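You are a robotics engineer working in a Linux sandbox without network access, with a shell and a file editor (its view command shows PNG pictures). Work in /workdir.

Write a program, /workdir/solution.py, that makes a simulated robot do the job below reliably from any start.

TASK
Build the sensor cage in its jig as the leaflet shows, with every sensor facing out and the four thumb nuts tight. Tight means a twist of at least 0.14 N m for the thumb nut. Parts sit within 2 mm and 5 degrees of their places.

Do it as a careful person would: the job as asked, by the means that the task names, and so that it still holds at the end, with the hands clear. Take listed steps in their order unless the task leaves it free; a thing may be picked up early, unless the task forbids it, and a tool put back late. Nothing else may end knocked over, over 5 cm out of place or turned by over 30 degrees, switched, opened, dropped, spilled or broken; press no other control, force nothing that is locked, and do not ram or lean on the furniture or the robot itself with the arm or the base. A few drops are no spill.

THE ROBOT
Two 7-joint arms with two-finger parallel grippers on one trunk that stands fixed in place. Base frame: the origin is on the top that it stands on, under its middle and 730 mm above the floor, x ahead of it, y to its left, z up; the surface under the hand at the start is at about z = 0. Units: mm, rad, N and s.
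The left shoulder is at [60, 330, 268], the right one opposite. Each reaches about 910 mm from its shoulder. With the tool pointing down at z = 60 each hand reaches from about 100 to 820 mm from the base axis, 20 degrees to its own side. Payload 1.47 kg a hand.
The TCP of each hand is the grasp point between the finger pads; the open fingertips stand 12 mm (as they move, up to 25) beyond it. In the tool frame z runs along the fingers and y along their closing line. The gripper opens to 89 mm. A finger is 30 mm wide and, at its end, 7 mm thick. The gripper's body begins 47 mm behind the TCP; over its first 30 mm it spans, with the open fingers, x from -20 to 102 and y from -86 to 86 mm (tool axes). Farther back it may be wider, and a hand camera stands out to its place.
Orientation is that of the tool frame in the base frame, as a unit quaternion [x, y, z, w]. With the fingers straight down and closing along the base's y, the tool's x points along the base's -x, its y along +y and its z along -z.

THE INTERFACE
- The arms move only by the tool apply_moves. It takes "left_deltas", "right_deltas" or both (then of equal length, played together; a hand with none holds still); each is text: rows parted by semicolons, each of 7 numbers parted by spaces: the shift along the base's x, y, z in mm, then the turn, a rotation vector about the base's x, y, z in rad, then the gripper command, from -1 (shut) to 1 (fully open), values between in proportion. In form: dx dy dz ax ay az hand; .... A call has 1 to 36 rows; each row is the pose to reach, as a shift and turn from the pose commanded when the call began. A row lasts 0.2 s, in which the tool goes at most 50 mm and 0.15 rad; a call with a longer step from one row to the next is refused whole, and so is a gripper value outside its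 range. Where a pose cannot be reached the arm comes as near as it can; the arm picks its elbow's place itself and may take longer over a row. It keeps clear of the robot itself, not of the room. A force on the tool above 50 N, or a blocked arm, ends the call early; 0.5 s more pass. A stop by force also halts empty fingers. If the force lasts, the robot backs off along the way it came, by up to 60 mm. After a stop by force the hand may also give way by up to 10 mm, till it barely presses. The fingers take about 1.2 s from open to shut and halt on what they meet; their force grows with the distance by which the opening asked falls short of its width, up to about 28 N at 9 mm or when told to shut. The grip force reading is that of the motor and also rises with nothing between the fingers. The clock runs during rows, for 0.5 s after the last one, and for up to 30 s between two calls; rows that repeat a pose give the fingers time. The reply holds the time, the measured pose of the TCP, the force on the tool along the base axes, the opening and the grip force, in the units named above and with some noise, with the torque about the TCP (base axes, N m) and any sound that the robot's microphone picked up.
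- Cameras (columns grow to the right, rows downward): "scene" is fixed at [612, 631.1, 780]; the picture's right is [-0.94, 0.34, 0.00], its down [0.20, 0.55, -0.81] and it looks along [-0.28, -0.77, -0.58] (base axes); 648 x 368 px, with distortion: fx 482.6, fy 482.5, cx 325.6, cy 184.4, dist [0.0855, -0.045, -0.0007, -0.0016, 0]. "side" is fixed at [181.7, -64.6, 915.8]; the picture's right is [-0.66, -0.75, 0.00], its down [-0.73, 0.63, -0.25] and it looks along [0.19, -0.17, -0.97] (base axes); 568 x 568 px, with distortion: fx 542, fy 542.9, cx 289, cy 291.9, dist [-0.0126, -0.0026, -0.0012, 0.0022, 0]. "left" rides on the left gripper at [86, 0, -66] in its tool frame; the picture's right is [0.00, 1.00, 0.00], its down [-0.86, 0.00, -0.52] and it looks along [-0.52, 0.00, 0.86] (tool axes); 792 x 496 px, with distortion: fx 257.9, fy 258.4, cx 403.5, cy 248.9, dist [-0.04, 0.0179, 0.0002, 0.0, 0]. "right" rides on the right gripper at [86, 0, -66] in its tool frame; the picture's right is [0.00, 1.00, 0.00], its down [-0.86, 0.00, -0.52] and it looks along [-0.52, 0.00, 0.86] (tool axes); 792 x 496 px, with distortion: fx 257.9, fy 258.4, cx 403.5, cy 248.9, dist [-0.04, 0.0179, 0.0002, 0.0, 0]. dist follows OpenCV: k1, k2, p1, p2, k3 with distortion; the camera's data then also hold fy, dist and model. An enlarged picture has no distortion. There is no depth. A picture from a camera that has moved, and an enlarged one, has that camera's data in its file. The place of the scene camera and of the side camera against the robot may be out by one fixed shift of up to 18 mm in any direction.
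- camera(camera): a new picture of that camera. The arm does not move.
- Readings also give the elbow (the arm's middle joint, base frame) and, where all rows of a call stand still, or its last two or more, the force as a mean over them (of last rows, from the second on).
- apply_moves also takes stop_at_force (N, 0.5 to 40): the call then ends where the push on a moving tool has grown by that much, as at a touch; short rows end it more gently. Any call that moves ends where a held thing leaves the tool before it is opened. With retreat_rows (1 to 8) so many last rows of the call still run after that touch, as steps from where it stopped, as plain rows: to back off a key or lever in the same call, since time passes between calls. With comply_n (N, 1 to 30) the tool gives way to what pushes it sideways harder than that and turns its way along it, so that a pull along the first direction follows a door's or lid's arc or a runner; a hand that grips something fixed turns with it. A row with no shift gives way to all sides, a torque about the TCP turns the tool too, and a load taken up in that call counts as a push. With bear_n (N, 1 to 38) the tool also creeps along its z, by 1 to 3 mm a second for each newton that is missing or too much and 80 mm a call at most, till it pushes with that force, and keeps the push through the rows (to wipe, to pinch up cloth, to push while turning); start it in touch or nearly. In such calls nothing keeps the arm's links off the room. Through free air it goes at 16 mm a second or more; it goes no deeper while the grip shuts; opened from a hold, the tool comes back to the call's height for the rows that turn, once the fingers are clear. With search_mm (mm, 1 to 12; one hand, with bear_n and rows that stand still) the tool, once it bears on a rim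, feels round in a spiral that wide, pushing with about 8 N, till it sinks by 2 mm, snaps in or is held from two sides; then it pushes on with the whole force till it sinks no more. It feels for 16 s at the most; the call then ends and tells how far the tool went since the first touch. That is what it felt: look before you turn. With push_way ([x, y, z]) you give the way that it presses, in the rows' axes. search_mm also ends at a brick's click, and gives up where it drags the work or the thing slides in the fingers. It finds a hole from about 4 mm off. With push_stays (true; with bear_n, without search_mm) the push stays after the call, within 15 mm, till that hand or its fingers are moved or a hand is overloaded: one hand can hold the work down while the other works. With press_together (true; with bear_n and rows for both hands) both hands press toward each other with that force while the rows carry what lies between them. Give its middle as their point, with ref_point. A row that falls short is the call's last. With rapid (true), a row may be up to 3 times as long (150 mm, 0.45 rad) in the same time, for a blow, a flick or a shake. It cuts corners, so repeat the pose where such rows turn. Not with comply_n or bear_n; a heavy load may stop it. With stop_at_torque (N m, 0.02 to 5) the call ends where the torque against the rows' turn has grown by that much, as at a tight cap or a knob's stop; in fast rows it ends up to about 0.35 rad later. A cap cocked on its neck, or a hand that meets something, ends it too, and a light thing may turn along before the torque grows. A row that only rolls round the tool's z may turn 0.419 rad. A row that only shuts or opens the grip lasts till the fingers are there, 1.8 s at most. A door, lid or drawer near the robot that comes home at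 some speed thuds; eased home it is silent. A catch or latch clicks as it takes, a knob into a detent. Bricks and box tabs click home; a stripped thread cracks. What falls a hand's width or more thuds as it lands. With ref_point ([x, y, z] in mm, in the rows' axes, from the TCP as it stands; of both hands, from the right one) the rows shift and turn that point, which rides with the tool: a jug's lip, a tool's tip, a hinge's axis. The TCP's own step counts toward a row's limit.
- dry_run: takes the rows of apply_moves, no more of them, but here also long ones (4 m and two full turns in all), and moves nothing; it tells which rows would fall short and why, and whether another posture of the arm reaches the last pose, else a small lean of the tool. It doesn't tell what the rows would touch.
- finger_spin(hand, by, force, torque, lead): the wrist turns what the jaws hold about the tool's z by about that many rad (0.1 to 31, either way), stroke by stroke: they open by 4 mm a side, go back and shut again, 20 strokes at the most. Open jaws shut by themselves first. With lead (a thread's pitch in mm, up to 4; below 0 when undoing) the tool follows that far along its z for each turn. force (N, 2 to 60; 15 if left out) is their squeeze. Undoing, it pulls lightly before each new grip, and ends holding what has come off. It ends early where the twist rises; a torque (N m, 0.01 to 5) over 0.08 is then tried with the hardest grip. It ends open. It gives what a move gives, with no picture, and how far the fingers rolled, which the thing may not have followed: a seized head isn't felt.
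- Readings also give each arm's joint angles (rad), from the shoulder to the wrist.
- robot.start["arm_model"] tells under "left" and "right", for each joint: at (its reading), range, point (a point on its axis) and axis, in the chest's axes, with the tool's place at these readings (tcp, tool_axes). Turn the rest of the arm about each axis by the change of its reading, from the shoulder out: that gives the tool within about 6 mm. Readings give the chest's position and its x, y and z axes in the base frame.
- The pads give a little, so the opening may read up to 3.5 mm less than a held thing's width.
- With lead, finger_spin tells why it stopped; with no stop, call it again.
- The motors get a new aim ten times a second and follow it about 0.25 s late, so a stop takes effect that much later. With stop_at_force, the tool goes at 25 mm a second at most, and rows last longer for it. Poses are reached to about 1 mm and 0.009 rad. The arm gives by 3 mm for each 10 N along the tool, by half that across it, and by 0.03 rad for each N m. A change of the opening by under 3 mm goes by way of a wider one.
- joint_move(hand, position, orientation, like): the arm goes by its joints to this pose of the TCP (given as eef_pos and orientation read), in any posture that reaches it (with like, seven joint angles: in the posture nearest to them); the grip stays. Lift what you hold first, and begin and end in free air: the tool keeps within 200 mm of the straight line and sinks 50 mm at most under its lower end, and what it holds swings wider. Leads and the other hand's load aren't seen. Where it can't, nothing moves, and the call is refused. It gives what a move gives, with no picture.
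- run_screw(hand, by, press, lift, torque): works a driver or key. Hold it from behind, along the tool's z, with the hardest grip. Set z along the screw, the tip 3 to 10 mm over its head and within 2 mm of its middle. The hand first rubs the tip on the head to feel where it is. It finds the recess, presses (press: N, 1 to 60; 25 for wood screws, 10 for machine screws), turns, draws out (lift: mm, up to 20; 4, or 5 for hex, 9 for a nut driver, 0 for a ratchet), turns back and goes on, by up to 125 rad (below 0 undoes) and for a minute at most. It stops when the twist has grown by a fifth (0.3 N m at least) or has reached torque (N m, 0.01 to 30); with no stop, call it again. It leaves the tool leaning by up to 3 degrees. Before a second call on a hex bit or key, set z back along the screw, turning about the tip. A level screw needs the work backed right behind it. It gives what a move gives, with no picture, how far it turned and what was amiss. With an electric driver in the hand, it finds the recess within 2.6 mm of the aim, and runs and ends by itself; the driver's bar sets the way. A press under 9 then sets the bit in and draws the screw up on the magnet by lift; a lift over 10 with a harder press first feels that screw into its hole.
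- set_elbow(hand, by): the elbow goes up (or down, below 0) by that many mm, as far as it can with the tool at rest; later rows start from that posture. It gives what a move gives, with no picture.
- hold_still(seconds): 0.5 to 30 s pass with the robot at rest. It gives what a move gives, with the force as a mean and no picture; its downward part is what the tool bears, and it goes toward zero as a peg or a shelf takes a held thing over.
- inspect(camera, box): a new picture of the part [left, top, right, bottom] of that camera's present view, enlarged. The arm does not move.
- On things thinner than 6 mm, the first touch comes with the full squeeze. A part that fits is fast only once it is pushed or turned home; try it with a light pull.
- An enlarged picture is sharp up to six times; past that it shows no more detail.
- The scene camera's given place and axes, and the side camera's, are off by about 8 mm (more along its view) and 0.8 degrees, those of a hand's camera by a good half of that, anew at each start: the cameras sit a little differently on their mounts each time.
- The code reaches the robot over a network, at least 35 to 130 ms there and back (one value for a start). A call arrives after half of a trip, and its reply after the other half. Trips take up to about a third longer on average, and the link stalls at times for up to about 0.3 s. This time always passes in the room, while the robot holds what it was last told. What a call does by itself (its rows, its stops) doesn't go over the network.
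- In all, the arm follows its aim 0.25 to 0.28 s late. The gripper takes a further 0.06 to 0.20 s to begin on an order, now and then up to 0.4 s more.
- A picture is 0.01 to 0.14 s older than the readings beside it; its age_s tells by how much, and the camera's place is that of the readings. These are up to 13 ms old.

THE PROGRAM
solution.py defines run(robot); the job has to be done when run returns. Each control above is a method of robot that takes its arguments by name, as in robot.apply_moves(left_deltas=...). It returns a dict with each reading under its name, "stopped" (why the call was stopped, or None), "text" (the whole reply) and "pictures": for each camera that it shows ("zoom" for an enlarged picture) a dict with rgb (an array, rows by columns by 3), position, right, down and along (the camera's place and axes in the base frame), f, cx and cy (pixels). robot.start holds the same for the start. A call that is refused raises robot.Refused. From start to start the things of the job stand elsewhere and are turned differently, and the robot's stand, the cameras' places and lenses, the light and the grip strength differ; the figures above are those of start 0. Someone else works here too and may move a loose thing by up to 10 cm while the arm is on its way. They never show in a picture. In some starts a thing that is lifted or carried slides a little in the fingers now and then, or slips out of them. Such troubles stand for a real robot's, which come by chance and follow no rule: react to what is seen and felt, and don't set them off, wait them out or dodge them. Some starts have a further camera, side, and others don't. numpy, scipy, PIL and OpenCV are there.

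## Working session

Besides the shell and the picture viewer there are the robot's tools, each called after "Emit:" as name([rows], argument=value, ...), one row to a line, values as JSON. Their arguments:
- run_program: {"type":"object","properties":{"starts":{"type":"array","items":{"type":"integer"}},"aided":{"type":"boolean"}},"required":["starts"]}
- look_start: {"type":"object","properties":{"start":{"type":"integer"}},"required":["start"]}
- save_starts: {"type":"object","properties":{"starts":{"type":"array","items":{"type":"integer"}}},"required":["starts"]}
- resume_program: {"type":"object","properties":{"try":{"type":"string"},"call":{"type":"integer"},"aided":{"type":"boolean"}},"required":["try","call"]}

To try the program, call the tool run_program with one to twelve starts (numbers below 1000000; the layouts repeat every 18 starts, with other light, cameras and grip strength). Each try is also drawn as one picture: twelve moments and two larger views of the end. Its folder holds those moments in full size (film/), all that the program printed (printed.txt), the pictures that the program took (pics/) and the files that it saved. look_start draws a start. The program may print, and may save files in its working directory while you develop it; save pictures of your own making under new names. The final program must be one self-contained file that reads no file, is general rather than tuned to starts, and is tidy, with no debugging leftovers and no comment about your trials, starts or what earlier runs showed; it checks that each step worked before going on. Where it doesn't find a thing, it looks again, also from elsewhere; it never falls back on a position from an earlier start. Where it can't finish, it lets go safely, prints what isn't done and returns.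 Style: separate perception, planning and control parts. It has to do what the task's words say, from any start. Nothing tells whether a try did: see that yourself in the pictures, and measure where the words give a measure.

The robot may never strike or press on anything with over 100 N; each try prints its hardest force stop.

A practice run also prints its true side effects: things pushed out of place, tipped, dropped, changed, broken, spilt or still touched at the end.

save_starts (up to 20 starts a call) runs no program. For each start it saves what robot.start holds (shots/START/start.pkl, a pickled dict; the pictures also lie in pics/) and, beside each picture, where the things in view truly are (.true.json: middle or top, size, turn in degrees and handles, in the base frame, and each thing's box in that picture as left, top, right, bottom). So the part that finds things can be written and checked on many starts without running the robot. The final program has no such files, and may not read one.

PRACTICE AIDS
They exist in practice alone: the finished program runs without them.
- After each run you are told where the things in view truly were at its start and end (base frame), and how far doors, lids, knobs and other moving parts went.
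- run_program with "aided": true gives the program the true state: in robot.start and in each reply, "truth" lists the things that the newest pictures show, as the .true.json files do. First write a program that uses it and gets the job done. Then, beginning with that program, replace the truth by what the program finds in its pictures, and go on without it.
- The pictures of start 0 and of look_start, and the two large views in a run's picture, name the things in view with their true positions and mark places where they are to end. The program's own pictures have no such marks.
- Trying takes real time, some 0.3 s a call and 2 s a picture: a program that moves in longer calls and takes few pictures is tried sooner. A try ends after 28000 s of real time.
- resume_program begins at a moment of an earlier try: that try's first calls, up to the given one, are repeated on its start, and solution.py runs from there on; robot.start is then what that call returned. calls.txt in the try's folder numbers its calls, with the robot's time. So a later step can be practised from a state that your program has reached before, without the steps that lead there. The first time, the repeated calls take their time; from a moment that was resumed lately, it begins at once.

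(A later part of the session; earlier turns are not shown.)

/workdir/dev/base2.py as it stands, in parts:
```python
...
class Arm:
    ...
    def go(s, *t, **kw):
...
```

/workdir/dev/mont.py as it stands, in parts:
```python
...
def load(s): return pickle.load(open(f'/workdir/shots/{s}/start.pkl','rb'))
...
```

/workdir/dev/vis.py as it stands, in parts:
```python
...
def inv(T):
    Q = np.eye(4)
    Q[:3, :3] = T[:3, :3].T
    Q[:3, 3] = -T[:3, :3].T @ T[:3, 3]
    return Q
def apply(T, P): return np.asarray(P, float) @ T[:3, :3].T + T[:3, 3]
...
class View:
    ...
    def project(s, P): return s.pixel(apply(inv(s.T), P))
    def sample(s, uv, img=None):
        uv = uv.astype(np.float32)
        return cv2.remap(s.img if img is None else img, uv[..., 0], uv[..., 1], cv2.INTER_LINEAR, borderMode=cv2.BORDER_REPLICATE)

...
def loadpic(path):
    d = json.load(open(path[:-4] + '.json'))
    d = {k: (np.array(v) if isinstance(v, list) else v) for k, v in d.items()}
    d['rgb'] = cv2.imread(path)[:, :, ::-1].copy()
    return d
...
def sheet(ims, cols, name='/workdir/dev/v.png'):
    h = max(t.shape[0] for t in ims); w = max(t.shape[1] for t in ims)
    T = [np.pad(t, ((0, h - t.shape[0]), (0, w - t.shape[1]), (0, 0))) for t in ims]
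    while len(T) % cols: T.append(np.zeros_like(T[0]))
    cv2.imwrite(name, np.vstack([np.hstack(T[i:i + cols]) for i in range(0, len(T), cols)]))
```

View /workdir/dev/v.png

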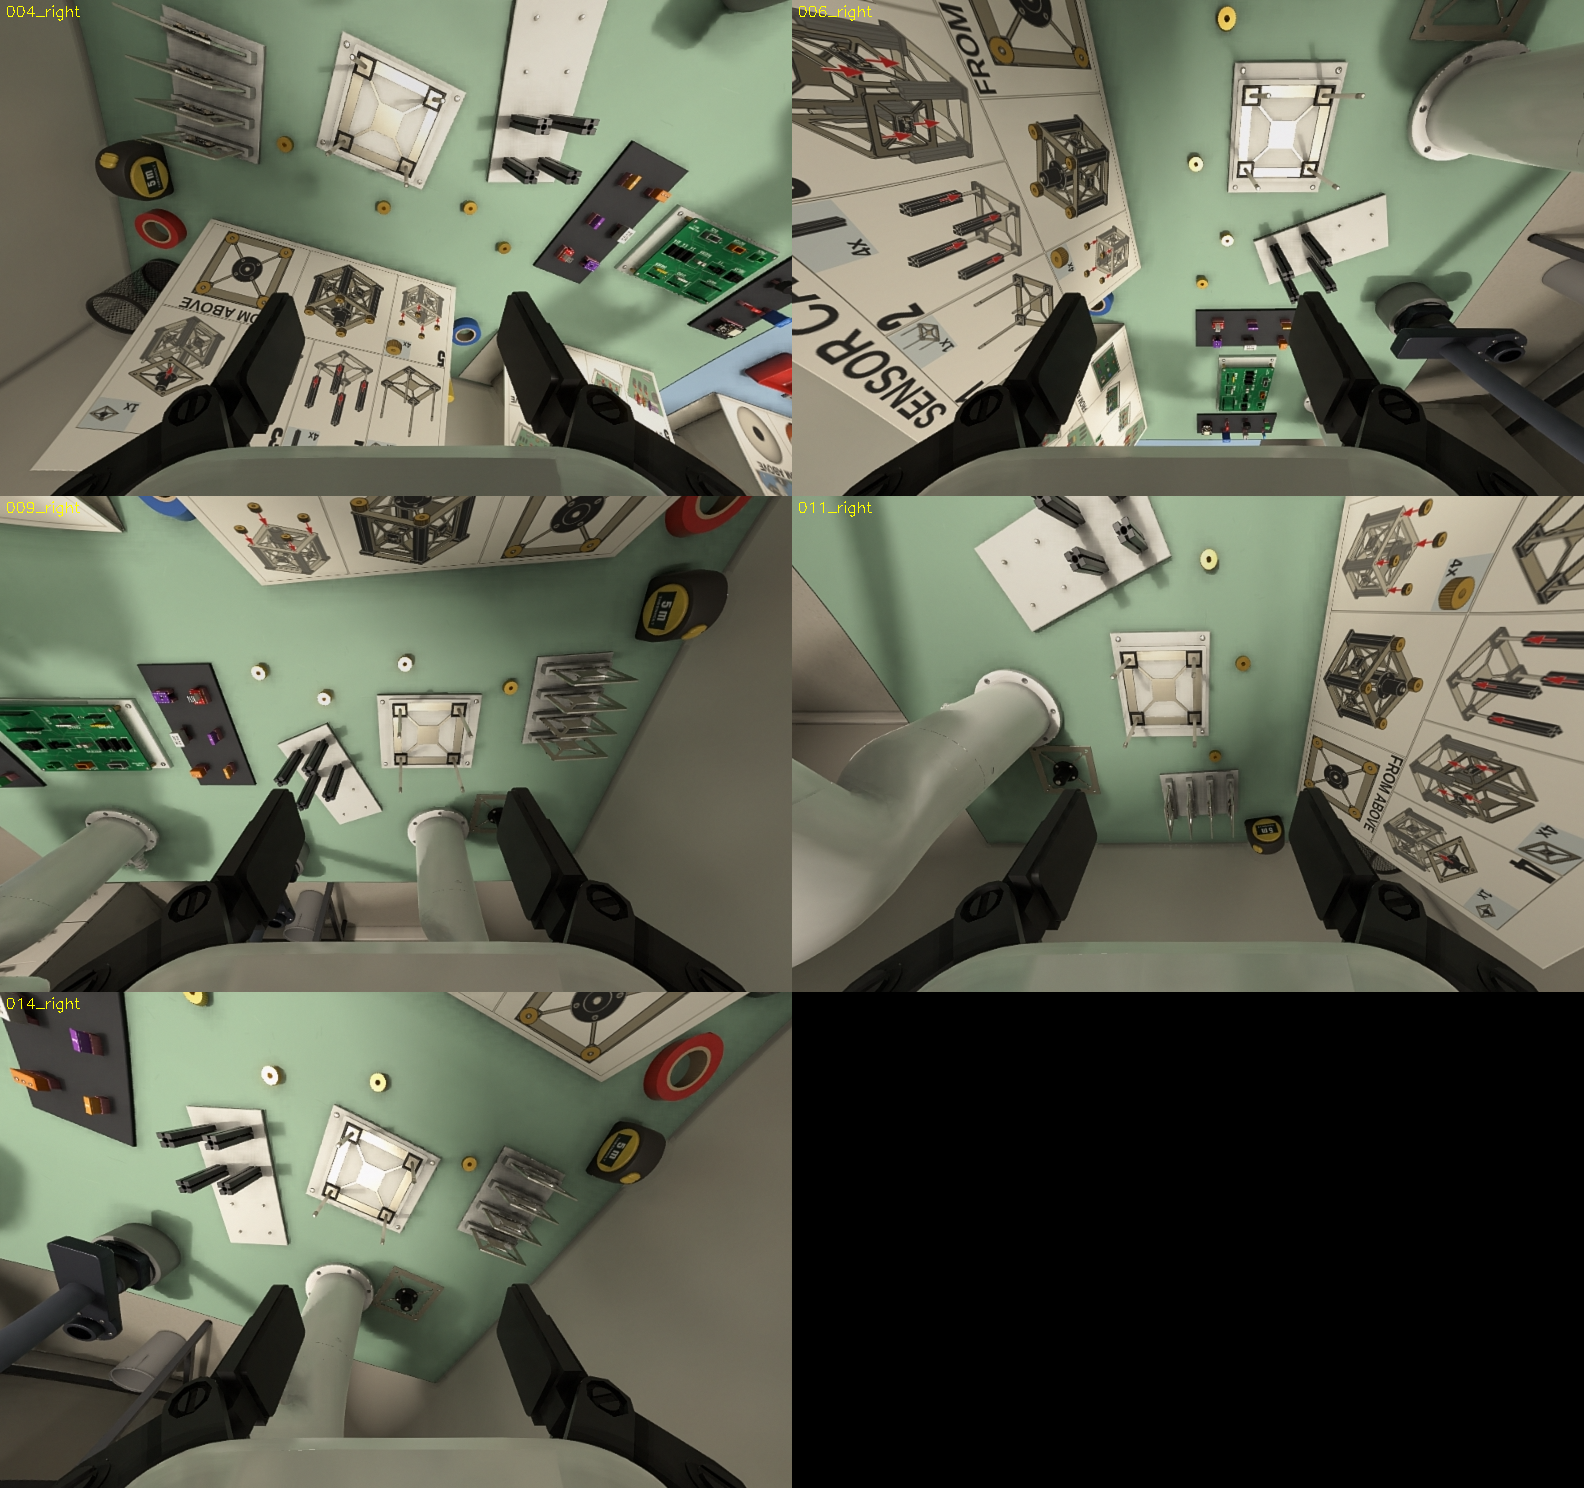

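```bash
cd /workdir; cat dev/base2.py > solution.py; cat >> solution.py <<'EOF'

def run(robot):
    L, R = Arm(robot, 'left'), Arm(robot, 'right')
    L.go(330, 280, 330, 0.5)
    R.grip = -0.9
    for t in [(310,-260,280,0.4), (380,-240,280,1.57), (380,-240,280,3.14), (330,-260,280,4.71), (310,-360,260,3.7), (260,-90,260,2.6)]:
        r = R.go(*t)
        robot.camera(camera='right')
EOF
```

```text
(no output)
```

Emit:
run_program(starts=[0,1,2,3,22,23,24,25,26,27,10,29])

```text
start 0: the program ran to its end; ended at 19 s after 13 calls; force stops 0; side effects: none; picture: runs/008_start0/film.png
truly, at the start (base frame, mm): corner post middle [353.0, -25.0, 46.0], turned -93.0 degrees; sensor panel middle [432.0, -389.0, 41.0], turned -103.0 degrees; corner post middle [350.0, -72.0, 46.0], turned -93.0 degrees; sensor panel middle [468.0, -397.0, 41.0], turned -103.0 degrees; corner post middle [405.0, -27.0, 46.0], turned -93.0 degrees; sensor panel middle [503.0, -405.0, 41.0], turned -103.0 degrees; corner post middle [402.0, -75.0, 46.0], turned -93.0 degrees; sensor panel middle [538.0, -413.0, 41.0], turned -103.0 degrees; slip ring panel middle [168.0, -457.0, 17.0], turned 148.0 degrees; thumb nut middle [303.0, -63.0, 15.0], turned -73.0 degrees; thumb nut middle [482.0, -214.0, 6.0], turned -40.0 degrees; thumb nut middle [309.0, -406.0, 6.0], turned -105.0 degrees; thumb nut middle [240.0, -229.0, 6.0], turned 71.0 degrees; motor driver module middle [407.0, 88.0, 21.0], turned 0.0 degrees; peg board middle [330.0, -47.0, 12.0], turned -93.0 degrees; purple blade fuse middle [341.0, 88.0, 19.0], turned -90.0 degrees
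truly, at the end (base frame, mm): corner post middle [353.0, -25.0, 46.0], turned -93.0 degrees; sensor panel middle [432.0, -389.0, 41.0], turned -103.0 degrees; corner post middle [350.0, -72.0, 46.0], turned -93.0 degrees; sensor panel middle [468.0, -397.0, 41.0], turned -103.0 degrees; corner post middle [405.0, -27.0, 46.0], turned -93.0 degrees; sensor panel middle [503.0, -405.0, 41.0], turned -103.0 degrees; corner post middle [402.0, -75.0, 46.0], turned -93.0 degrees; sensor panel middle [538.0, -413.0, 41.0], turned -103.0 degrees; slip ring panel middle [168.0, -457.0, 17.0], turned 148.0 degrees; thumb nut middle [303.0, -63.0, 15.0], turned -73.0 degrees; thumb nut middle [482.0, -214.0, 6.0], turned -40.0 degrees; thumb nut middle [309.0, -406.0, 6.0], turned -105.0 degrees; thumb nut middle [240.0, -229.0, 6.0], turned 71.0 degrees; peg board middle [330.0, -47.0, 12.0], turned -93.0 degrees; orange blade fuse middle [275.0, 88.0, 19.0], turned -90.0 degrees; cage base middle [336.0, -250.0, 52.0], turned -90.0 degrees

start 1: the program ran to its end; ended at 19 s after 13 calls; force stops 0; side effects: none; picture: runs/008_start1/film.png
truly, at the start (base frame, mm): corner post middle [446.0, 41.0, 46.0], turned -100.0 degrees; sensor panel middle [268.0, -352.0, 41.0], turned -102.0 degrees; corner post middle [438.0, -6.0, 46.0], turned -100.0 degrees; sensor panel middle [303.0, -359.0, 41.0], turned -102.0 degrees; corner post middle [498.0, 32.0, 46.0], turned -100.0 degrees; sensor panel middle [338.0, -367.0, 41.0], turned -102.0 degrees; corner post middle [489.0, -15.0, 46.0], turned -100.0 degrees; sensor panel middle [373.0, -374.0, 41.0], turned -102.0 degrees; slip ring panel middle [160.0, -117.0, 17.0], turned -127.0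 degrees; thumb nut middle [491.0, -134.0, 6.0], turned -54.0 degrees; thumb nut middle [401.0, -244.0, 6.0], turned 123.0 degrees; thumb nut middle [107.0, -6.0, 6.0], turned -5.0 degrees; thumb nut middle [196.0, 3.0, 6.0], turned -80.0 degrees; peg board middle [421.0, 21.0, 12.0], turned -100.0 degrees; tape measure middle [516.0, -435.0, 33.0], turned -170.0 degrees; motor driver module middle [407.0, 188.0, 21.0], turned 0.0 degrees
truly, at the end (base frame, mm): corner post middle [446.0, 41.0, 46.0], turned -100.0 degrees; sensor panel middle [268.0, -352.0, 41.0], turned -102.0 degrees; corner post middle [438.0, -6.0, 46.0], turned -100.0 degrees; sensor panel middle [303.0, -359.0, 41.0], turned -102.0 degrees; corner post middle [498.0, 32.0, 46.0], turned -100.0 degrees; sensor panel middle [338.0, -367.0, 41.0], turned -102.0 degrees; corner post middle [489.0, -15.0, 46.0], turned -100.0 degrees; sensor panel middle [373.0, -374.0, 41.0], turned -102.0 degrees; slip ring panel middle [160.0, -117.0, 17.0], turned -127.0 degrees; thumb nut middle [491.0, -134.0, 6.0], turned -54.0 degrees; thumb nut middle [401.0, -244.0, 6.0], turned 123.0 degrees; thumb nut middle [107.0, -6.0, 6.0], turned -5.0 degrees; thumb nut middle [196.0, 3.0, 6.0], turned -80.0 degrees; cage base middle [336.0, -150.0, 52.0], turned -90.0 degrees; voltage regulator middle [341.0, 242.0, 20.0], turned 0.0 degrees; orange terminal plug middle [273.0, 242.0, 19.0], turned -90.0 degrees
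SHORT [ 338.3  -257.    279.5     4.44   -0.01    0.  ] [ 330.   -260.    280.      4.71    0.      0.  ] stopped in row 13 (right hand): the arm was blocked (forearm on something outside); the commanded pose is now the measured one 
SHORT [263.3 -92.3 257.    2.6   0.    0. ] [260.  -90.  260.    2.6   0.    0. ] None

start 2: the program ran to its end; ended at 19 s after 13 calls; force stops 0; side effects: none; picture: runs/008_start2/film.png
truly, at the start (base frame, mm): corner post middle [386.0, 80.0, 46.0], turned -92.0 degrees; sensor panel middle [286.0, -360.0, 41.0], turned -105.0 degrees; corner post middle [384.0, 32.0, 46.0], turned -92.0 degrees; sensor panel middle [321.0, -369.0, 41.0], turned -105.0 degrees; corner post middle [438.0, 77.0, 46.0], turned -92.0 degrees; sensor panel middle [356.0, -378.0, 41.0], turned -105.0 degrees; corner post middle [436.0, 29.0, 46.0], turned -92.0 degrees; sensor panel middle [390.0, -388.0, 41.0], turned -105.0 degrees; slip ring panel middle [185.0, -357.0, 17.0], turned 173.0 degrees; thumb nut middle [266.0, 23.0, 14.0], turned -105.0 degrees; thumb nut middle [468.0, -102.0, 6.0], turned 115.0 degrees; thumb nut middle [445.0, -29.0, 6.0], turned -85.0 degrees; thumb nut middle [475.0, -277.0, 6.0], turned -133.0 degrees; panel rack middle [341.0, -375.0, 10.0], turned -105.0 degrees; tape measure middle [516.0, -435.0, 33.0], turned -170.0 degrees; peg board middle [363.0, 56.0, 12.0], turned -92.0 degrees
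truly, at the end (base frame, mm): corner post middle [386.0, 80.0, 46.0], turned -92.0 degrees; sensor panel middle [286.0, -360.0, 41.0], turned -105.0 degrees; corner post middle [384.0, 32.0, 46.0], turned -92.0 degrees; sensor panel middle [321.0, -369.0, 41.0], turned -105.0 degrees; corner post middle [438.0, 77.0, 46.0], turned -92.0 degrees; sensor panel middle [356.0, -378.0, 41.0], turned -105.0 degrees; corner post middle [436.0, 29.0, 46.0], turned -92.0 degrees; sensor panel middle [390.0, -388.0, 41.0], turned -105.0 degrees; slip ring panel middle [185.0, -357.0, 17.0], turned 173.0 degrees; thumb nut middle [266.0, 23.0, 14.0], turned -105.0 degrees; thumb nut middle [468.0, -102.0, 6.0], turned 115.0 degrees; thumb nut middle [445.0, -29.0, 6.0], turned -85.0 degrees; thumb nut middle [475.0, -277.0, 6.0], turned -133.0 degrees; cage base middle [336.0, -150.0, 52.0], turned -90.0 degrees; voltage regulator middle [341.0, 242.0, 20.0], turned 0.0 degrees; peg board middle [363.0, 56.0, 12.0], turned -92.0 degrees
SHORT [ 335.5  -257.5   279.6     4.54   -0.     -0.  ] [ 330.   -260.    280.      4.71    0.      0.  ] stopped in row 13 (right hand): the arm was blocked (forearm on something outside); the commanded pose is now the measured one

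start 3: the program ran to its end; ended at 19 s after 13 calls; force stops 0; side effects: none; picture: runs/008_start3/film.png
truly, at the start (base frame, mm): corner post middle [358.0, 49.0, 46.0], turned -90.0 degrees; sensor panel middle [305.0, -405.0, 41.0], turned -64.0 degrees; corner post middle [358.0, 1.0, 46.0], turned -90.0 degrees; sensor panel middle [337.0, -389.0, 41.0], turned -64.0 degrees; corner post middle [410.0, 49.0, 46.0], turned -90.0 degrees; sensor panel middle [369.0, -373.0, 41.0], turned -64.0 degrees; corner post middle [410.0, 1.0, 46.0], turned -90.0 degrees; sensor panel middle [402.0, -357.0, 41.0], turned -64.0 degrees; slip ring panel middle [479.0, -172.0, 17.0], turned -158.0 degrees; thumb nut middle [181.0, -30.0, 6.0], turned -53.0 degrees; thumb nut middle [217.0, -150.0, 6.0], turned -177.0 degrees; thumb nut middle [258.0, 1.0, 14.0], turned 171.0 degrees; thumb nut middle [476.0, 51.0, 6.0], turned -92.0 degrees; peg board middle [336.0, 25.0, 12.0], turned -90.0 degrees; motor driver module middle [407.0, 188.0, 21.0], turned 0.0 degrees; purple blade fuse middle [341.0, 188.0, 19.0], turned -90.0 degrees
truly, at the end (base frame, mm): corner post middle [358.0, 49.0, 46.0], turned -90.0 degrees; sensor panel middle [305.0, -405.0, 41.0], turned -64.0 degrees; corner post middle [358.0, 1.0, 46.0], turned -90.0 degrees; sensor panel middle [337.0, -389.0, 41.0], turned -64.0 degrees; corner post middle [410.0, 49.0, 46.0], turned -90.0 degrees; sensor panel middle [369.0, -373.0, 41.0], turned -64.0 degrees; corner post middle [410.0, 1.0, 46.0], turned -90.0 degrees; sensor panel middle [402.0, -357.0, 41.0], turned -64.0 degrees; slip ring panel middle [479.0, -172.0, 17.0], turned -158.0 degrees; thumb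 nut middle [181.0, -30.0, 6.0], turned -53.0 degrees; thumb nut middle [217.0, -150.0, 6.0], turned -177.0 degrees; thumb nut middle [258.0, 1.0, 14.0], turned 171.0 degrees; thumb nut middle [476.0, 51.0, 6.0], turned -92.0 degrees; cage base middle [336.0, -150.0, 52.0], turned -90.0 degrees; peg board middle [336.0, 25.0, 12.0], turned -90.0 degrees; voltage regulator middle [341.0, 242.0, 20.0], turned 0.0 degrees

start 22: the program ran to its end; ended at 20 s after 13 calls; force stops 0; side effects: none; picture: runs/008_start22/film.png
truly, at the start (base frame, mm): corner post middle [307.0, 34.0, 46.0], turned -85.0 degrees; sensor panel middle [413.0, -292.0, 41.0], turned -110.0 degrees; corner post middle [311.0, -14.0, 46.0], turned -85.0 degrees; sensor panel middle [447.0, -304.0, 41.0], turned -110.0 degrees; corner post middle [359.0, 38.0, 46.0], turned -85.0 degrees; sensor panel middle [481.0, -317.0, 41.0], turned -110.0 degrees; corner post middle [363.0, -10.0, 46.0], turned -85.0 degrees; sensor panel middle [515.0, -329.0, 41.0], turned -110.0 degrees; slip ring panel middle [246.0, -350.0, 17.0], turned -96.0 degrees; thumb nut middle [231.0, -138.0, 6.0], turned -45.0 degrees; thumb nut middle [304.0, -252.0, 6.0], turned -82.0 degrees; thumb nut middle [206.0, 92.0, 6.0], turned -110.0 degrees; thumb nut middle [150.0, -265.0, 6.0], turned -156.0 degrees; tape measure middle [516.0, -435.0, 33.0], turned -170.0 degrees; panel rack middle [467.0, -312.0, 10.0], turned -110.0 degrees; cage base middle [336.0, -150.0, 52.0], turned -90.0 degrees
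truly, at the end (base frame, mm): corner post middle [307.0, 34.0, 46.0], turned -85.0 degrees; sensor panel middle [413.0, -292.0, 41.0], turned -110.0 degrees; corner post middle [311.0, -14.0, 46.0], turned -85.0 degrees; sensor panel middle [447.0, -304.0, 41.0], turned -110.0 degrees; corner post middle [359.0, 38.0, 46.0], turned -85.0 degrees; sensor panel middle [481.0, -317.0, 41.0], turned -110.0 degrees; corner post middle [363.0, -10.0, 46.0], turned -85.0 degrees; sensor panel middle [515.0, -329.0, 41.0], turned -110.0 degrees; slip ring panel middle [246.0, -350.0, 17.0], turned -96.0 degrees; thumb nut middle [231.0, -138.0, 6.0], turned -45.0 degrees; thumb nut middle [304.0, -252.0, 6.0], turned -82.0 degrees; thumb nut middle [206.0, 92.0, 6.0], turned -110.0 degrees; thumb nut middle [150.0, -265.0, 6.0], turned -156.0 degrees; cage base middle [336.0, -150.0, 52.0], turned -90.0 degrees; peg board middle [287.0, 8.0, 12.0], turned -85.0 degrees; voltage regulator middle [341.0, 242.0, 20.0], turned 0.0 degrees
SHORT [ 336.2  -258.1   279.3     4.52   -0.     -0.  ] [ 330.   -260.    280.      4.71    0.      0.  ] stopped in row 13 (right hand): the arm was blocked (forearm on something outside); the commanded pose is now the measured one

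start 23: the program ran to its end; ended at 19 s after 13 calls; force stops 0; side effects: none; picture: runs/008_start23/film.png
truly, at the start (base frame, mm): corner post middle [355.0, 39.0, 46.0], turned -100.0 degrees; sensor panel middle [312.0, -319.0, 41.0], turned -89.0 degrees; corner post middle [346.0, -9.0, 46.0], turned -100.0 degrees; sensor panel middle [348.0, -318.0, 41.0], turned -89.0 degrees; corner post middle [406.0, 29.0, 46.0], turned -100.0 degrees; sensor panel middle [384.0, -318.0, 41.0], turned -89.0 degrees; corner post middle [398.0, -18.0, 46.0], turned -100.0 degrees; sensor panel middle [420.0, -317.0, 41.0], turned -89.0 degrees; slip ring panel middle [171.0, -224.0, 17.0], turned -15.0 degrees; thumb nut middle [443.0, -226.0, 6.0], turned 146.0 degrees; thumb nut middle [520.0, -165.0, 6.0], turned 173.0 degrees; thumb nut middle [459.0, -19.0, 6.0], turned -145.0 degrees; thumb nut middle [174.0, -39.0, 6.0], turned 133.0 degrees; tape measure middle [516.0, -435.0, 33.0], turned -170.0 degrees; panel rack middle [370.0, -318.0, 10.0], turned -89.0 degrees; peg board middle [329.0, 19.0, 12.0], turned -100.0 degrees
truly, at the end (base frame, mm): corner post middle [355.0, 39.0, 46.0], turned -100.0 degrees; sensor panel middle [312.0, -319.0, 41.0], turned -89.0 degrees; corner post middle [346.0, -9.0, 46.0], turned -100.0 degrees; sensor panel middle [348.0, -318.0, 41.0], turned -89.0 degrees; corner post middle [406.0, 29.0, 46.0], turned -100.0 degrees; sensor panel middle [384.0, -318.0, 41.0], turned -89.0 degrees; corner post middle [398.0, -18.0, 46.0], turned -100.0 degrees; sensor panel middle [420.0, -317.0, 41.0], turned -89.0 degrees; slip ring panel middle [171.0, -224.0, 17.0], turned -15.0 degrees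; thumb nut middle [443.0, -226.0, 6.0], turned 146.0 degrees; thumb nut middle [520.0, -165.0, 6.0], turned 173.0 degrees; thumb nut middle [459.0, -19.0, 6.0], turned -145.0 degrees; thumb nut middle [174.0, -39.0, 6.0], turned 133.0 degrees; cage base middle [336.0, -150.0, 52.0], turned -90.0 degrees; peg board middle [329.0, 19.0, 12.0], turned -100.0 degrees; voltage regulator middle [341.0, 242.0, 20.0], turned 0.0 degrees
SHORT [ 336.6  -258.4   280.7     4.53    0.      0.  ] [ 330.   -260.    280.      4.71    0.      0.  ] stopped in row 13 (right hand): the arm was blocked (forearm on something outside); the commanded pose is now the measured one

start 24: the program ran to its end; ended at 18 s after 13 calls; force stops 0; side effects: none; picture: runs/008_start24/film.png
truly, at the start (base frame, mm): corner post middle [388.0, 60.0, 46.0], turned -105.0 degrees; sensor panel middle [321.0, -312.0, 41.0], turned -92.0 degrees; corner post middle [375.0, 13.0, 46.0], turned -105.0 degrees; sensor panel middle [357.0, -313.0, 41.0], turned -92.0 degrees; corner post middle [438.0, 46.0, 46.0], turned -105.0 degrees; sensor panel middle [393.0, -315.0, 41.0], turned -92.0 degrees; corner post middle [426.0, 0.0, 46.0], turned -105.0 degrees; sensor panel middle [429.0, -316.0, 41.0], turned -92.0 degrees; slip ring panel middle [197.0, -377.0, 17.0], turned -86.0 degrees; thumb nut middle [437.0, -120.0, 6.0], turned 3.0 degrees; thumb nut middle [503.0, -219.0, 6.0], turned 33.0 degrees; thumb nut middle [496.0, -166.0, 6.0], turned -37.0 degrees; thumb nut middle [353.0, 85.0, 14.0], turned -136.0 degrees; peg board middle [361.0, 42.0, 12.0], turned -105.0 degrees; motor driver module middle [407.0, 188.0, 21.0], turned 0.0 degrees; purple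 blade fuse middle [341.0, 188.0, 19.0], turned -90.0 degrees
truly, at the end (base frame, mm): corner post middle [388.0, 60.0, 46.0], turned -105.0 degrees; sensor panel middle [321.0, -312.0, 41.0], turned -92.0 degrees; corner post middle [375.0, 13.0, 46.0], turned -105.0 degrees; sensor panel middle [357.0, -313.0, 41.0], turned -92.0 degrees; corner post middle [438.0, 46.0, 46.0], turned -105.0 degrees; sensor panel middle [393.0, -315.0, 41.0], turned -92.0 degrees; corner post middle [426.0, 0.0, 46.0], turned -105.0 degrees; sensor panel middle [429.0, -316.0, 41.0], turned -92.0 degrees; slip ring panel middle [197.0, -377.0, 17.0], turned -86.0 degrees; thumb nut middle [437.0, -120.0, 6.0], turned 3.0 degrees; thumb nut middle [503.0, -219.0, 6.0], turned 33.0 degrees; thumb nut middle [496.0, -166.0, 6.0], turned -37.0 degrees; thumb nut middle [353.0, 85.0, 14.0], turned -136.0 degrees; cage base middle [336.0, -150.0, 52.0], turned -90.0 degrees; peg board middle [361.0, 42.0, 12.0], turned -105.0 degrees; voltage regulator middle [341.0, 242.0, 20.0], turned 0.0 degrees
SHORT [ 337.7  -256.4   279.      4.45   -0.01   -0.  ] [ 330.   -260.    280.      4.71    0.      0.  ] stopped in row 13 (right hand): the arm was blocked (forearm on something outside); the commanded pose is now the measured one 
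SHORT [257.7 -87.4 257.5   2.6   0.   -0. ] [260.  -90.  260.    2.6   0.    0. ] None

start 25: the program ran to its end; ended at 11 s after 13 calls; force stops 0; side effects: pressed on wallx- with the arm or base; picture: runs/008_start25/film.png
truly, at the start (base frame, mm): corner post middle [320.0, 46.0, 46.0], turned -67.0 degrees; sensor panel middle [391.0, -300.0, 41.0], turned -93.0 degrees; corner post middle [339.0, 2.0, 46.0], turned -67.0 degrees; sensor panel middle [427.0, -301.0, 41.0], turned -93.0 degrees; corner post middle [368.0, 67.0, 46.0], turned -67.0 degrees; sensor panel middle [463.0, -303.0, 41.0], turned -93.0 degrees; corner post middle [387.0, 22.0, 46.0], turned -67.0 degrees; sensor panel middle [499.0, -305.0, 41.0], turned -93.0 degrees; slip ring panel middle [269.0, -355.0, 17.0], turned 164.0 degrees; thumb nut middle [232.0, -234.0, 6.0], turned 153.0 degrees; thumb nut middle [170.0, 51.0, 6.0], turned 85.0 degrees; thumb nut middle [161.0, -117.0, 6.0], turned 0.0 degrees; thumb nut middle [451.0, 58.0, 6.0], turned 147.0 degrees; cage base middle [336.0, -150.0, 52.0], turned -90.0 degrees; panel rack middle [448.0, -302.0, 10.0], turned -93.0 degrees; motor driver module middle [407.0, 188.0, 21.0], turned 0.0 degrees
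truly, at the end (base frame, mm): corner post middle [320.0, 46.0, 46.0], turned -67.0 degrees; sensor panel middle [391.0, -300.0, 41.0], turned -93.0 degrees; corner post middle [339.0, 2.0, 46.0], turned -67.0 degrees; sensor panel middle [427.0, -301.0, 41.0], turned -93.0 degrees; corner post middle [368.0, 67.0, 46.0], turned -67.0 degrees; sensor panel middle [463.0, -303.0, 41.0], turned -93.0 degrees; corner post middle [387.0, 22.0, 46.0], turned -67.0 degrees; sensor panel middle [499.0, -305.0, 41.0], turned -93.0 degrees; slip ring panel middle [269.0, -355.0, 17.0], turned 164.0 degrees; thumb nut middle [232.0, -234.0, 6.0], turned 153.0 degrees; thumb nut middle [170.0, 51.0, 6.0], turned 85.0 degrees; thumb nut middle [161.0, -117.0, 6.0], turned 0.0 degrees; thumb nut middle [451.0, 58.0, 6.0], turned 147.0 degrees; voltage regulator middle [341.0, 242.0, 20.0], turned 0.0 degrees; cage base middle [336.0, -150.0, 52.0], turned -90.0 degrees; panel rack middle [448.0, -302.0, 10.0], turned -93.0 degrees
SHORT [ 362.9  -257.5   309.3     0.13   -0.01    0.  ] [ 310.  -260.   280.     0.4    0.     0. ] stopped in row 3 (right hand): the arm was blocked (forearm on something outside); the commanded pose is now the measured one 
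SHORT [ 364.9  -259.2   309.2     0.19   -0.01   -0.  ] [ 380.   -240.    280.      1.57    0.      0.  ] stopped in row 2 (right hand): the arm was blocked (forearm on something outside); the commanded pose is now the measured one 
SHORT [ 365.4  -261.2   309.4     0.19   -0.02    0.  ] [ 379.34 -240.83  281.27    3.01   -0.     -0.  ] stopped in row 2 (right hand): the arm was blocked (forearm on something outside); the commanded pose is now the measured one 
SHORT [ 365.6  -262.3   309.3     0.19   -0.02    0.  ] [ 343.15 -260.45  290.92    3.03   -0.01    0.  ] stopped in row 2 (right hand): the arm was blocked (forearm on something outside); the commanded pose is now the measured one 
SHORT [ 365.9  -263.4   309.2     0.18   -0.02    0.  ] [ 321.91 -339.06  270.56    2.95   -0.      0.  ] stopped in row 2 (right hand): the arm was blocked (forearm on something outside); the commanded pose is now the measured one 
SHORT [ 366.   -265.2   309.1     0.18   -0.02    0.  ] [260.  -90.  260.    2.6   0.    0. ] stopped in row 2 (right hand): the arm was blocked (forearm on something outside); the commanded pose is now the measured one

start 26: the program ran to its end; ended at 20 s after 13 calls; force stops 0; side effects: none; picture: runs/008_start26/film.png
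truly, at the start (base frame, mm): corner post middle [420.0, -146.0, 46.0], turned -97.0 degrees; sensor panel middle [327.0, -563.0, 41.0], turned -83.0 degrees; corner post middle [414.0, -194.0, 46.0], turned -97.0 degrees; sensor panel middle [363.0, -558.0, 41.0], turned -83.0 degrees; corner post middle [471.0, -152.0, 46.0], turned -97.0 degrees; sensor panel middle [398.0, -554.0, 41.0], turned -83.0 degrees; corner post middle [466.0, -200.0, 46.0], turned -97.0 degrees; sensor panel middle [434.0, -549.0, 41.0], turned -83.0 degrees; slip ring panel middle [167.0, -468.0, 17.0], turned -167.0 degrees; thumb nut middle [474.0, -303.0, 6.0], turned 66.0 degrees; thumb nut middle [214.0, -350.0, 6.0], turned -106.0 degrees; thumb nut middle [227.0, -208.0, 6.0], turned 157.0 degrees; thumb nut middle [472.0, -258.0, 6.0], turned -152.0 degrees; panel rack middle [384.0, -555.0, 10.0], turned -83.0 degrees; cage base middle [336.0, -350.0, 52.0], turned -90.0 degrees; tape measure middle [516.0, -635.0, 33.0], turned -170.0 degrees
truly, at the end (base frame, mm): corner post middle [420.0, -146.0, 46.0], turned -97.0 degrees; sensor panel middle [327.0, -563.0, 41.0], turned -83.0 degrees; corner post middle [414.0, -194.0, 46.0], turned -97.0 degrees; sensor panel middle [363.0, -558.0, 41.0], turned -83.0 degrees; corner post middle [471.0, -152.0, 46.0], turned -97.0 degrees; sensor panel middle [398.0, -554.0, 41.0], turned -83.0 degrees; corner post middle [466.0, -200.0, 46.0], turned -97.0 degrees; sensor panel middle [434.0, -549.0, 41.0], turned -83.0 degrees; slip ring panel middle [167.0, -468.0, 17.0], turned -167.0 degrees; thumb nut middle [474.0, -303.0, 6.0], turned 66.0 degrees; thumb nut middle [214.0, -350.0, 6.0], turned -106.0 degrees;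 thumb nut middle [227.0, -208.0, 6.0], turned 157.0 degrees; thumb nut middle [472.0, -258.0, 6.0], turned -152.0 degrees; orange blade fuse middle [275.0, -12.0, 19.0], turned -90.0 degrees; purple blade fuse middle [341.0, -12.0, 19.0], turned -90.0 degrees; orange terminal plug middle [273.0, 42.0, 19.0], turned -90.0 degrees
SHORT [327.1 281.  332.6   0.5   0.    0. ] [330.  280.  330.    0.5   0.    0. ] None

start 27: the program ran to its end; ended at 19 s after 13 calls; force stops 0; side effects: none; picture: runs/008_start27/film.png
truly, at the start (base frame, mm): corner post middle [460.0, 21.0, 46.0], turned -89.0 degrees; sensor panel middle [418.0, -301.0, 41.0], turned -95.0 degrees; corner post middle [461.0, -27.0, 46.0], turned -89.0 degrees; sensor panel middle [454.0, -305.0, 41.0], turned -95.0 degrees; corner post middle [512.0, 22.0, 46.0], turned -89.0 degrees; sensor panel middle [490.0, -308.0, 41.0], turned -95.0 degrees; corner post middle [513.0, -26.0, 46.0], turned -89.0 degrees; sensor panel middle [526.0, -312.0, 41.0], turned -95.0 degrees; slip ring panel middle [168.0, -228.0, 17.0], turned 0.0 degrees; thumb nut middle [361.0, 84.0, 6.0], turned -159.0 degrees; thumb nut middle [268.0, -317.0, 6.0], turned -69.0 degrees; thumb nut middle [303.0, 60.0, 6.0], turned 37.0 degrees; thumb nut middle [231.0, -17.0, 6.0], turned 111.0 degrees; motor driver module middle [407.0, 188.0, 21.0], turned 0.0 degrees; purple blade fuse middle [341.0, 188.0, 19.0], turned -90.0 degrees; cage base middle [336.0, -150.0, 52.0], turned -90.0 degrees
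truly, at the end (base frame, mm): corner post middle [460.0, 21.0, 46.0], turned -89.0 degrees; sensor panel middle [418.0, -301.0, 41.0], turned -95.0 degrees; corner post middle [461.0, -27.0, 46.0], turned -89.0 degrees; sensor panel middle [454.0, -305.0, 41.0], turned -95.0 degrees; corner post middle [512.0, 22.0, 46.0], turned -89.0 degrees; sensor panel middle [490.0, -308.0, 41.0], turned -95.0 degrees; corner post middle [513.0, -26.0, 46.0], turned -89.0 degrees; sensor panel middle [526.0, -312.0, 41.0], turned -95.0 degrees; slip ring panel middle [168.0, -228.0, 17.0], turned 0.0 degrees; thumb nut middle [361.0, 84.0, 6.0], turned -159.0 degrees; thumb nut middle [268.0, -317.0, 6.0], turned -69.0 degrees; thumb nut middle [303.0, 60.0, 6.0], turned 37.0 degrees; thumb nut middle [231.0, -17.0, 6.0], turned 111.0 degrees; cage base middle [336.0, -150.0, 52.0], turned -90.0 degrees; voltage regulator middle [341.0, 242.0, 20.0], turned 0.0 degrees; orange terminal plug middle [273.0, 242.0, 19.0], turned -90.0 degrees
SHORT [ 334.3  -258.6   280.3     4.58   -0.     -0.  ] [ 330.   -260.    280.      4.71    0.      0.  ] stopped in row 14 (right hand): the arm was blocked (forearm on something outside); the commanded pose is now the measured one

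start 10: the program ran to its end; ended at 20 s after 13 calls; force stops 0; side effects: none; picture: runs/008_start10/film.png
truly, at the start (base frame, mm): corner post middle [462.0, -183.0, 46.0], turned -90.0 degrees; sensor panel middle [413.0, -530.0, 41.0], turned -94.0 degrees; corner post middle [461.0, -231.0, 46.0], turned -90.0 degrees; sensor panel middle [449.0, -532.0, 41.0], turned -94.0 degrees; corner post middle [514.0, -183.0, 46.0], turned -90.0 degrees; sensor panel middle [485.0, -534.0, 41.0], turned -94.0 degrees; corner post middle [513.0, -231.0, 46.0], turned -90.0 degrees; sensor panel middle [521.0, -537.0, 41.0], turned -94.0 degrees; slip ring panel middle [145.0, -462.0, 17.0], turned -130.0 degrees; thumb nut middle [288.0, -487.0, 6.0], turned -178.0 degrees; thumb nut middle [520.0, -56.0, 6.0], turned 80.0 degrees; thumb nut middle [189.0, -314.0, 6.0], turned 100.0 degrees; thumb nut middle [252.0, -398.0, 6.0], turned 24.0 degrees; motor driver module middle [407.0, -12.0, 21.0], turned 0.0 degrees; gyro module middle [407.0, 42.0, 15.0], turned -90.0 degrees; purple blade fuse middle [341.0, -12.0, 19.0], turned -90.0 degrees
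truly, at the end (base frame, mm): corner post middle [462.0, -183.0, 46.0], turned -90.0 degrees; sensor panel middle [413.0, -530.0, 41.0], turned -94.0 degrees; corner post middle [461.0, -231.0, 46.0], turned -90.0 degrees; sensor panel middle [449.0, -532.0, 41.0], turned -94.0 degrees; corner post middle [514.0, -183.0, 46.0], turned -90.0 degrees; sensor panel middle [485.0, -534.0, 41.0], turned -94.0 degrees; corner post middle [513.0, -231.0, 46.0], turned -90.0 degrees; sensor panel middle [521.0, -537.0, 41.0], turned -94.0 degrees; slip ring panel middle [145.0, -462.0, 17.0], turned -130.0 degrees; thumb nut middle [288.0, -487.0, 6.0], turned -178.0 degrees; thumb nut middle [520.0, -56.0, 6.0], turned 80.0 degrees; thumb nut middle [189.0, -314.0, 6.0], turned 100.0 degrees; thumb nut middle [252.0, -398.0, 6.0], turned 24.0 degrees; orange blade fuse middle [275.0, -12.0, 19.0], turned -90.0 degrees; purple blade fuse middle [341.0, -12.0, 19.0], turned -90.0 degrees; orange terminal plug middle [273.0, 42.0, 19.0], turned -90.0 degrees
SHORT [ 308.5 -259.2  275.3    0.4    0.     0. ] [ 310.  -260.   280.     0.4    0.     0. ] None 
SHORT [ 381.2  -240.3   285.5     1.57    0.      0.01] [ 380.   -240.    280.      1.57    0.      0.  ] None

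start 29: the program ran to its end; ended at 19 s after 13 calls; force stops 0; side effects: none; picture: runs/008_start29/film.png
truly, at the start (base frame, mm): corner post middle [204.0, -104.0, 46.0], turned -67.0 degrees; sensor panel middle [282.0, -508.0, 41.0], turned -86.0 degrees; corner post middle [223.0, -149.0, 46.0], turned -67.0 degrees; sensor panel middle [318.0, -506.0, 41.0], turned -86.0 degrees; corner post middle [252.0, -84.0, 46.0], turned -67.0 degrees; sensor panel middle [354.0, -504.0, 41.0], turned -86.0 degrees; corner post middle [270.0, -129.0, 46.0], turned -67.0 degrees; sensor panel middle [390.0, -501.0, 41.0], turned -86.0 degrees; slip ring panel middle [99.0, -449.0, 17.0], turned 178.0 degrees; thumb nut middle [349.0, -144.0, 6.0], turned 98.0 degrees; thumb nut middle [388.0, -57.0, 6.0], turned -18.0 degrees; thumb nut middle [398.0, -263.0, 6.0], turned -64.0 degrees; thumb nut middle [364.0, -416.0, 6.0], turned 121.0 degrees; motor driver module middle [357.0, 38.0, 21.0], turned 0.0 degrees; insulating tape middle [586.0, -20.0, 10.0], turned 165.0 degrees; cage leaflet middle [602.0, -293.0, 133.0], turned -87.0 degrees
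truly, at the end (base frame, mm): corner post middle [204.0, -104.0, 46.0], turned -67.0 degrees; sensor panel middle [282.0, -508.0, 41.0], turned -86.0 degrees; corner post middle [223.0, -149.0, 46.0], turned -67.0 degrees; sensor panel middle [318.0, -506.0, 41.0], turned -86.0 degrees; corner post middle [252.0, -84.0, 46.0], turned -67.0 degrees; sensor panel middle [354.0, -504.0, 41.0], turned -86.0 degrees; corner post middle [270.0, -129.0, 46.0], turned -67.0 degrees; sensor panel middle [390.0, -501.0, 41.0], turned -86.0 degrees; slip ring panel middle [99.0, -449.0, 17.0], turned 178.0 degrees; thumb nut middle [349.0, -144.0, 6.0], turned 98.0 degrees; thumb nut middle [388.0, -57.0, 6.0], turned -18.0 degrees; thumb nut middle [398.0, -263.0, 6.0], turned -64.0 degrees; thumb nut middle [364.0, -416.0, 6.0], turned 121.0 degrees; peg board middle [193.0, -135.0, 12.0], turned -67.0 degrees; purple blade fuse middle [291.0, 38.0, 19.0], turned -90.0 degrees; orange blade fuse middle [225.0, 38.0, 19.0], turned -90.0 degrees
```

```bash
ls /workdir/runs
```

```text
002_start4
003_start4
004_start4
005_start4
006_start4
007_start11
008_start0
008_start1
008_start10
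008_start2
008_start22
008_start23
008_start24
008_start25
008_start26
008_start27
008_start29
008_start3
```

```bash
cd /workdir; python3 - <<'EOF'
import pickle,numpy as np
for s in range(18):
    d=pickle.load(open(f'shots/{s}/start.pkl','rb'))
    print(s,d['right_eef_pos'],d['right_joint angles'],d['right_elbow'],'|',d['left_joint angles'],d['left_elbow'])
EOF
cat > dev/t2.py <<'EOF'
import sys,glob; sys.path.insert(0,'/workdir/dev')
from vis import *
ims=[]
for s in (22,):
  for f in sorted(glob.glob(f'/workdir/runs/008_start{s}/pics/*right.png'))[1:]:
    v=View(loadpic(f))
    u,w=np.meshgrid(np.arange(-150,750,1.5),np.arange(250,-650,-1.5))
    P=np.dstack([u,w,0*u]); uv=v.project(P); im=v.sample(uv,v.rgb)[:,:,::-1].copy()
    im[(uv<0).any(2)|(uv>v.size).any(2)|(apply(inv(v.T),P)[...,2]<50)]=0
    for a in range(-100,800,100): cv2.line(im,(int((a+150)/1.5),0),(int((a+150)/1.5),600),(0,0,255)); cv2.putText(im,str(a),(int((a+150)/1.5),12),0,.4,(0,255,255))
    for a in range(-600,300,100): cv2.line(im,(0,int((250-a)/1.5)),(600,int((250-a)/1.5)),(0,0,255)); cv2.putText(im,str(a),(0,int((250-a)/1.5)),0,.4,(0,255,255))
    ims.append(im)
sheet(ims,3)
EOF
python3 dev/t2.py
```

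```text
0 [429.9, -413.9, 335.9] [-1.073, -0.456, 0.67, 2.061, 0.279, 1.452, 2.653] [45.2, -232.8, 550.3] | [0.529, 0.223, 0.232, 1.646, -0.052, 1.279, -2.372] [152.0, 261.9, 539.8]
1 [470.1, -333.8, 289.0] [-1.009, -0.377, 0.859, 2.098, 0.293, 1.309, 2.878] [55.2, -245.3, 552.4] | [0.408, 0.099, 0.253, 1.831, -0.026, 1.215, -2.473] [128.4, 286.0, 556.2]
2 [379.6, -357.9, 310.8] [-0.944, -0.707, 0.614, 2.283, 0.386, 1.477, 2.653] [-8.1, -184.3, 521.8] | [0.695, -0.23, -0.028, 1.955, -0.007, 1.415, -2.473] [52.0, 341.5, 565.8]
3 [375.7, -269.8, 346.3] [-0.946, -0.822, 0.714, 2.157, 0.503, 1.656, 2.775] [-21.7, -160.3, 492.9] | [0.571, -0.194, 0.105, 1.944, 0.021, 1.389, -2.471] [53.4, 329.1, 564.8]
4 [322.7, -331.3, 296.1] [-1.117, -1.093, 0.656, 2.428, 0.578, 1.682, 2.436] [-17.9, -99.9, 438.3] | [0.438, 0.155, 0.279, 1.555, -0.044, 1.436, -2.423] [139.0, 276.8, 550.9]
5 [407.6, -399.4, 264.7] [-1.035, -0.562, 0.691, 2.323, 0.361, 1.288, 2.613] [27.0, -207.0, 535.7] | [0.11, 0.339, 0.475, 1.531, -0.159, 1.311, -2.539] [195.7, 293.7, 530.6]
6 [361.5, -289.0, 316.2] [-0.892, -0.857, 0.672, 2.293, 0.49, 1.583, 2.737] [-36.6, -157.2, 490.4] | [0.705, -0.126, -0.206, 2.107, -0.028, 1.159, -2.628] [78.4, 328.7, 564.5]
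7 [459.4, -331.1, 285.2] [-0.972, -0.417, 0.824, 2.142, 0.312, 1.306, 2.864] [43.7, -235.1, 552.2] | [0.567, -0.157, 0.131, 1.95, 0.021, 1.349, -2.45] [60.8, 319.5, 567.5]
8 [274.7, -412.4, 305.2] [-1.004, -0.979, 0.382, 2.496, 0.316, 1.59, 2.365] [-39.7, -136.4, 470.9] | [0.546, 0.185, 0.183, 1.487, -0.033, 1.473, -2.412] [145.8, 266.8, 547.3]
9 [349.7, -176.3, 336.1] [0.382, -0.513, 0.079, 2.208, 0.038, 1.445, -2.695] [-31.9, -361.6, 547.2] | [0.499, -0.061, 0.044, 1.955, 0.003, 1.248, -2.599] [86.1, 311.3, 565.2]
10 [443.4, -462.5, 298.2] [-1.114, -0.328, 0.675, 2.093, 0.211, 1.314, 2.623] [64.5, -264.1, 558.3] | [0.482, 0.187, 0.248, 1.73, -0.049, 1.23, -2.402] [146.7, 269.5, 546.7]
11 [362.5, -528.4, 318.7] [-0.941, -0.421, 0.291, 2.171, 0.12, 1.377, 2.443] [28.0, -261.5, 555.8] | [0.754, 0.063, 0.096, 1.815, -0.007, 1.264, -2.29] [111.4, 279.2, 557.3]
12 [375.2, -457.2, 314.3] [-1.051, -0.562, 0.51, 2.234, 0.267, 1.415, 2.489] [22.0, -215.9, 541.0] | [0.761, 0.066, 0.094, 1.689, -0.007, 1.386, -2.286] [105.9, 275.7, 556.0]
13 [417.7, -476.1, 250.2] [-1.147, -0.384, 0.672, 2.271, 0.255, 1.189, 2.532] [59.3, -249.4, 556.5] | [0.525, 0.159, 0.185, 1.679, -0.03, 1.306, -2.426] [140.0, 271.1, 550.1]
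14 [450.0, -349.2, 265.9] [-0.962, -0.429, 0.785, 2.217, 0.314, 1.253, 2.817] [40.7, -237.7, 551.8] | [0.457, 0.091, 0.204, 1.724, -0.019, 1.325, -2.475] [128.3, 286.0, 555.9]
15 [395.9, -239.6, 331.6] [0.311, -0.445, -0.038, 2.171, -0.017, 1.415, -2.862] [-15.6, -357.3, 553.0] | [0.087, 0.152, 0.522, 1.785, -0.08, 1.225, -2.51] [148.0, 296.3, 552.1]
16 [431.3, -352.9, 270.0] [-0.944, -0.503, 0.737, 2.26, 0.344, 1.285, 2.77] [26.1, -220.9, 547.5] | [0.497, -0.047, 0.052, 1.97, 0.002, 1.218, -2.592] [92.5, 308.3, 561.9]
17 [409.0, -493.5, 266.4] [-1.199, -0.4, 0.66, 2.236, 0.255, 1.239, 2.478] [61.7, -246.1, 553.2] | [0.686, 0.274, 0.084, 1.691, -0.024, 1.176, -2.365] [159.0, 243.6, 533.3]
```

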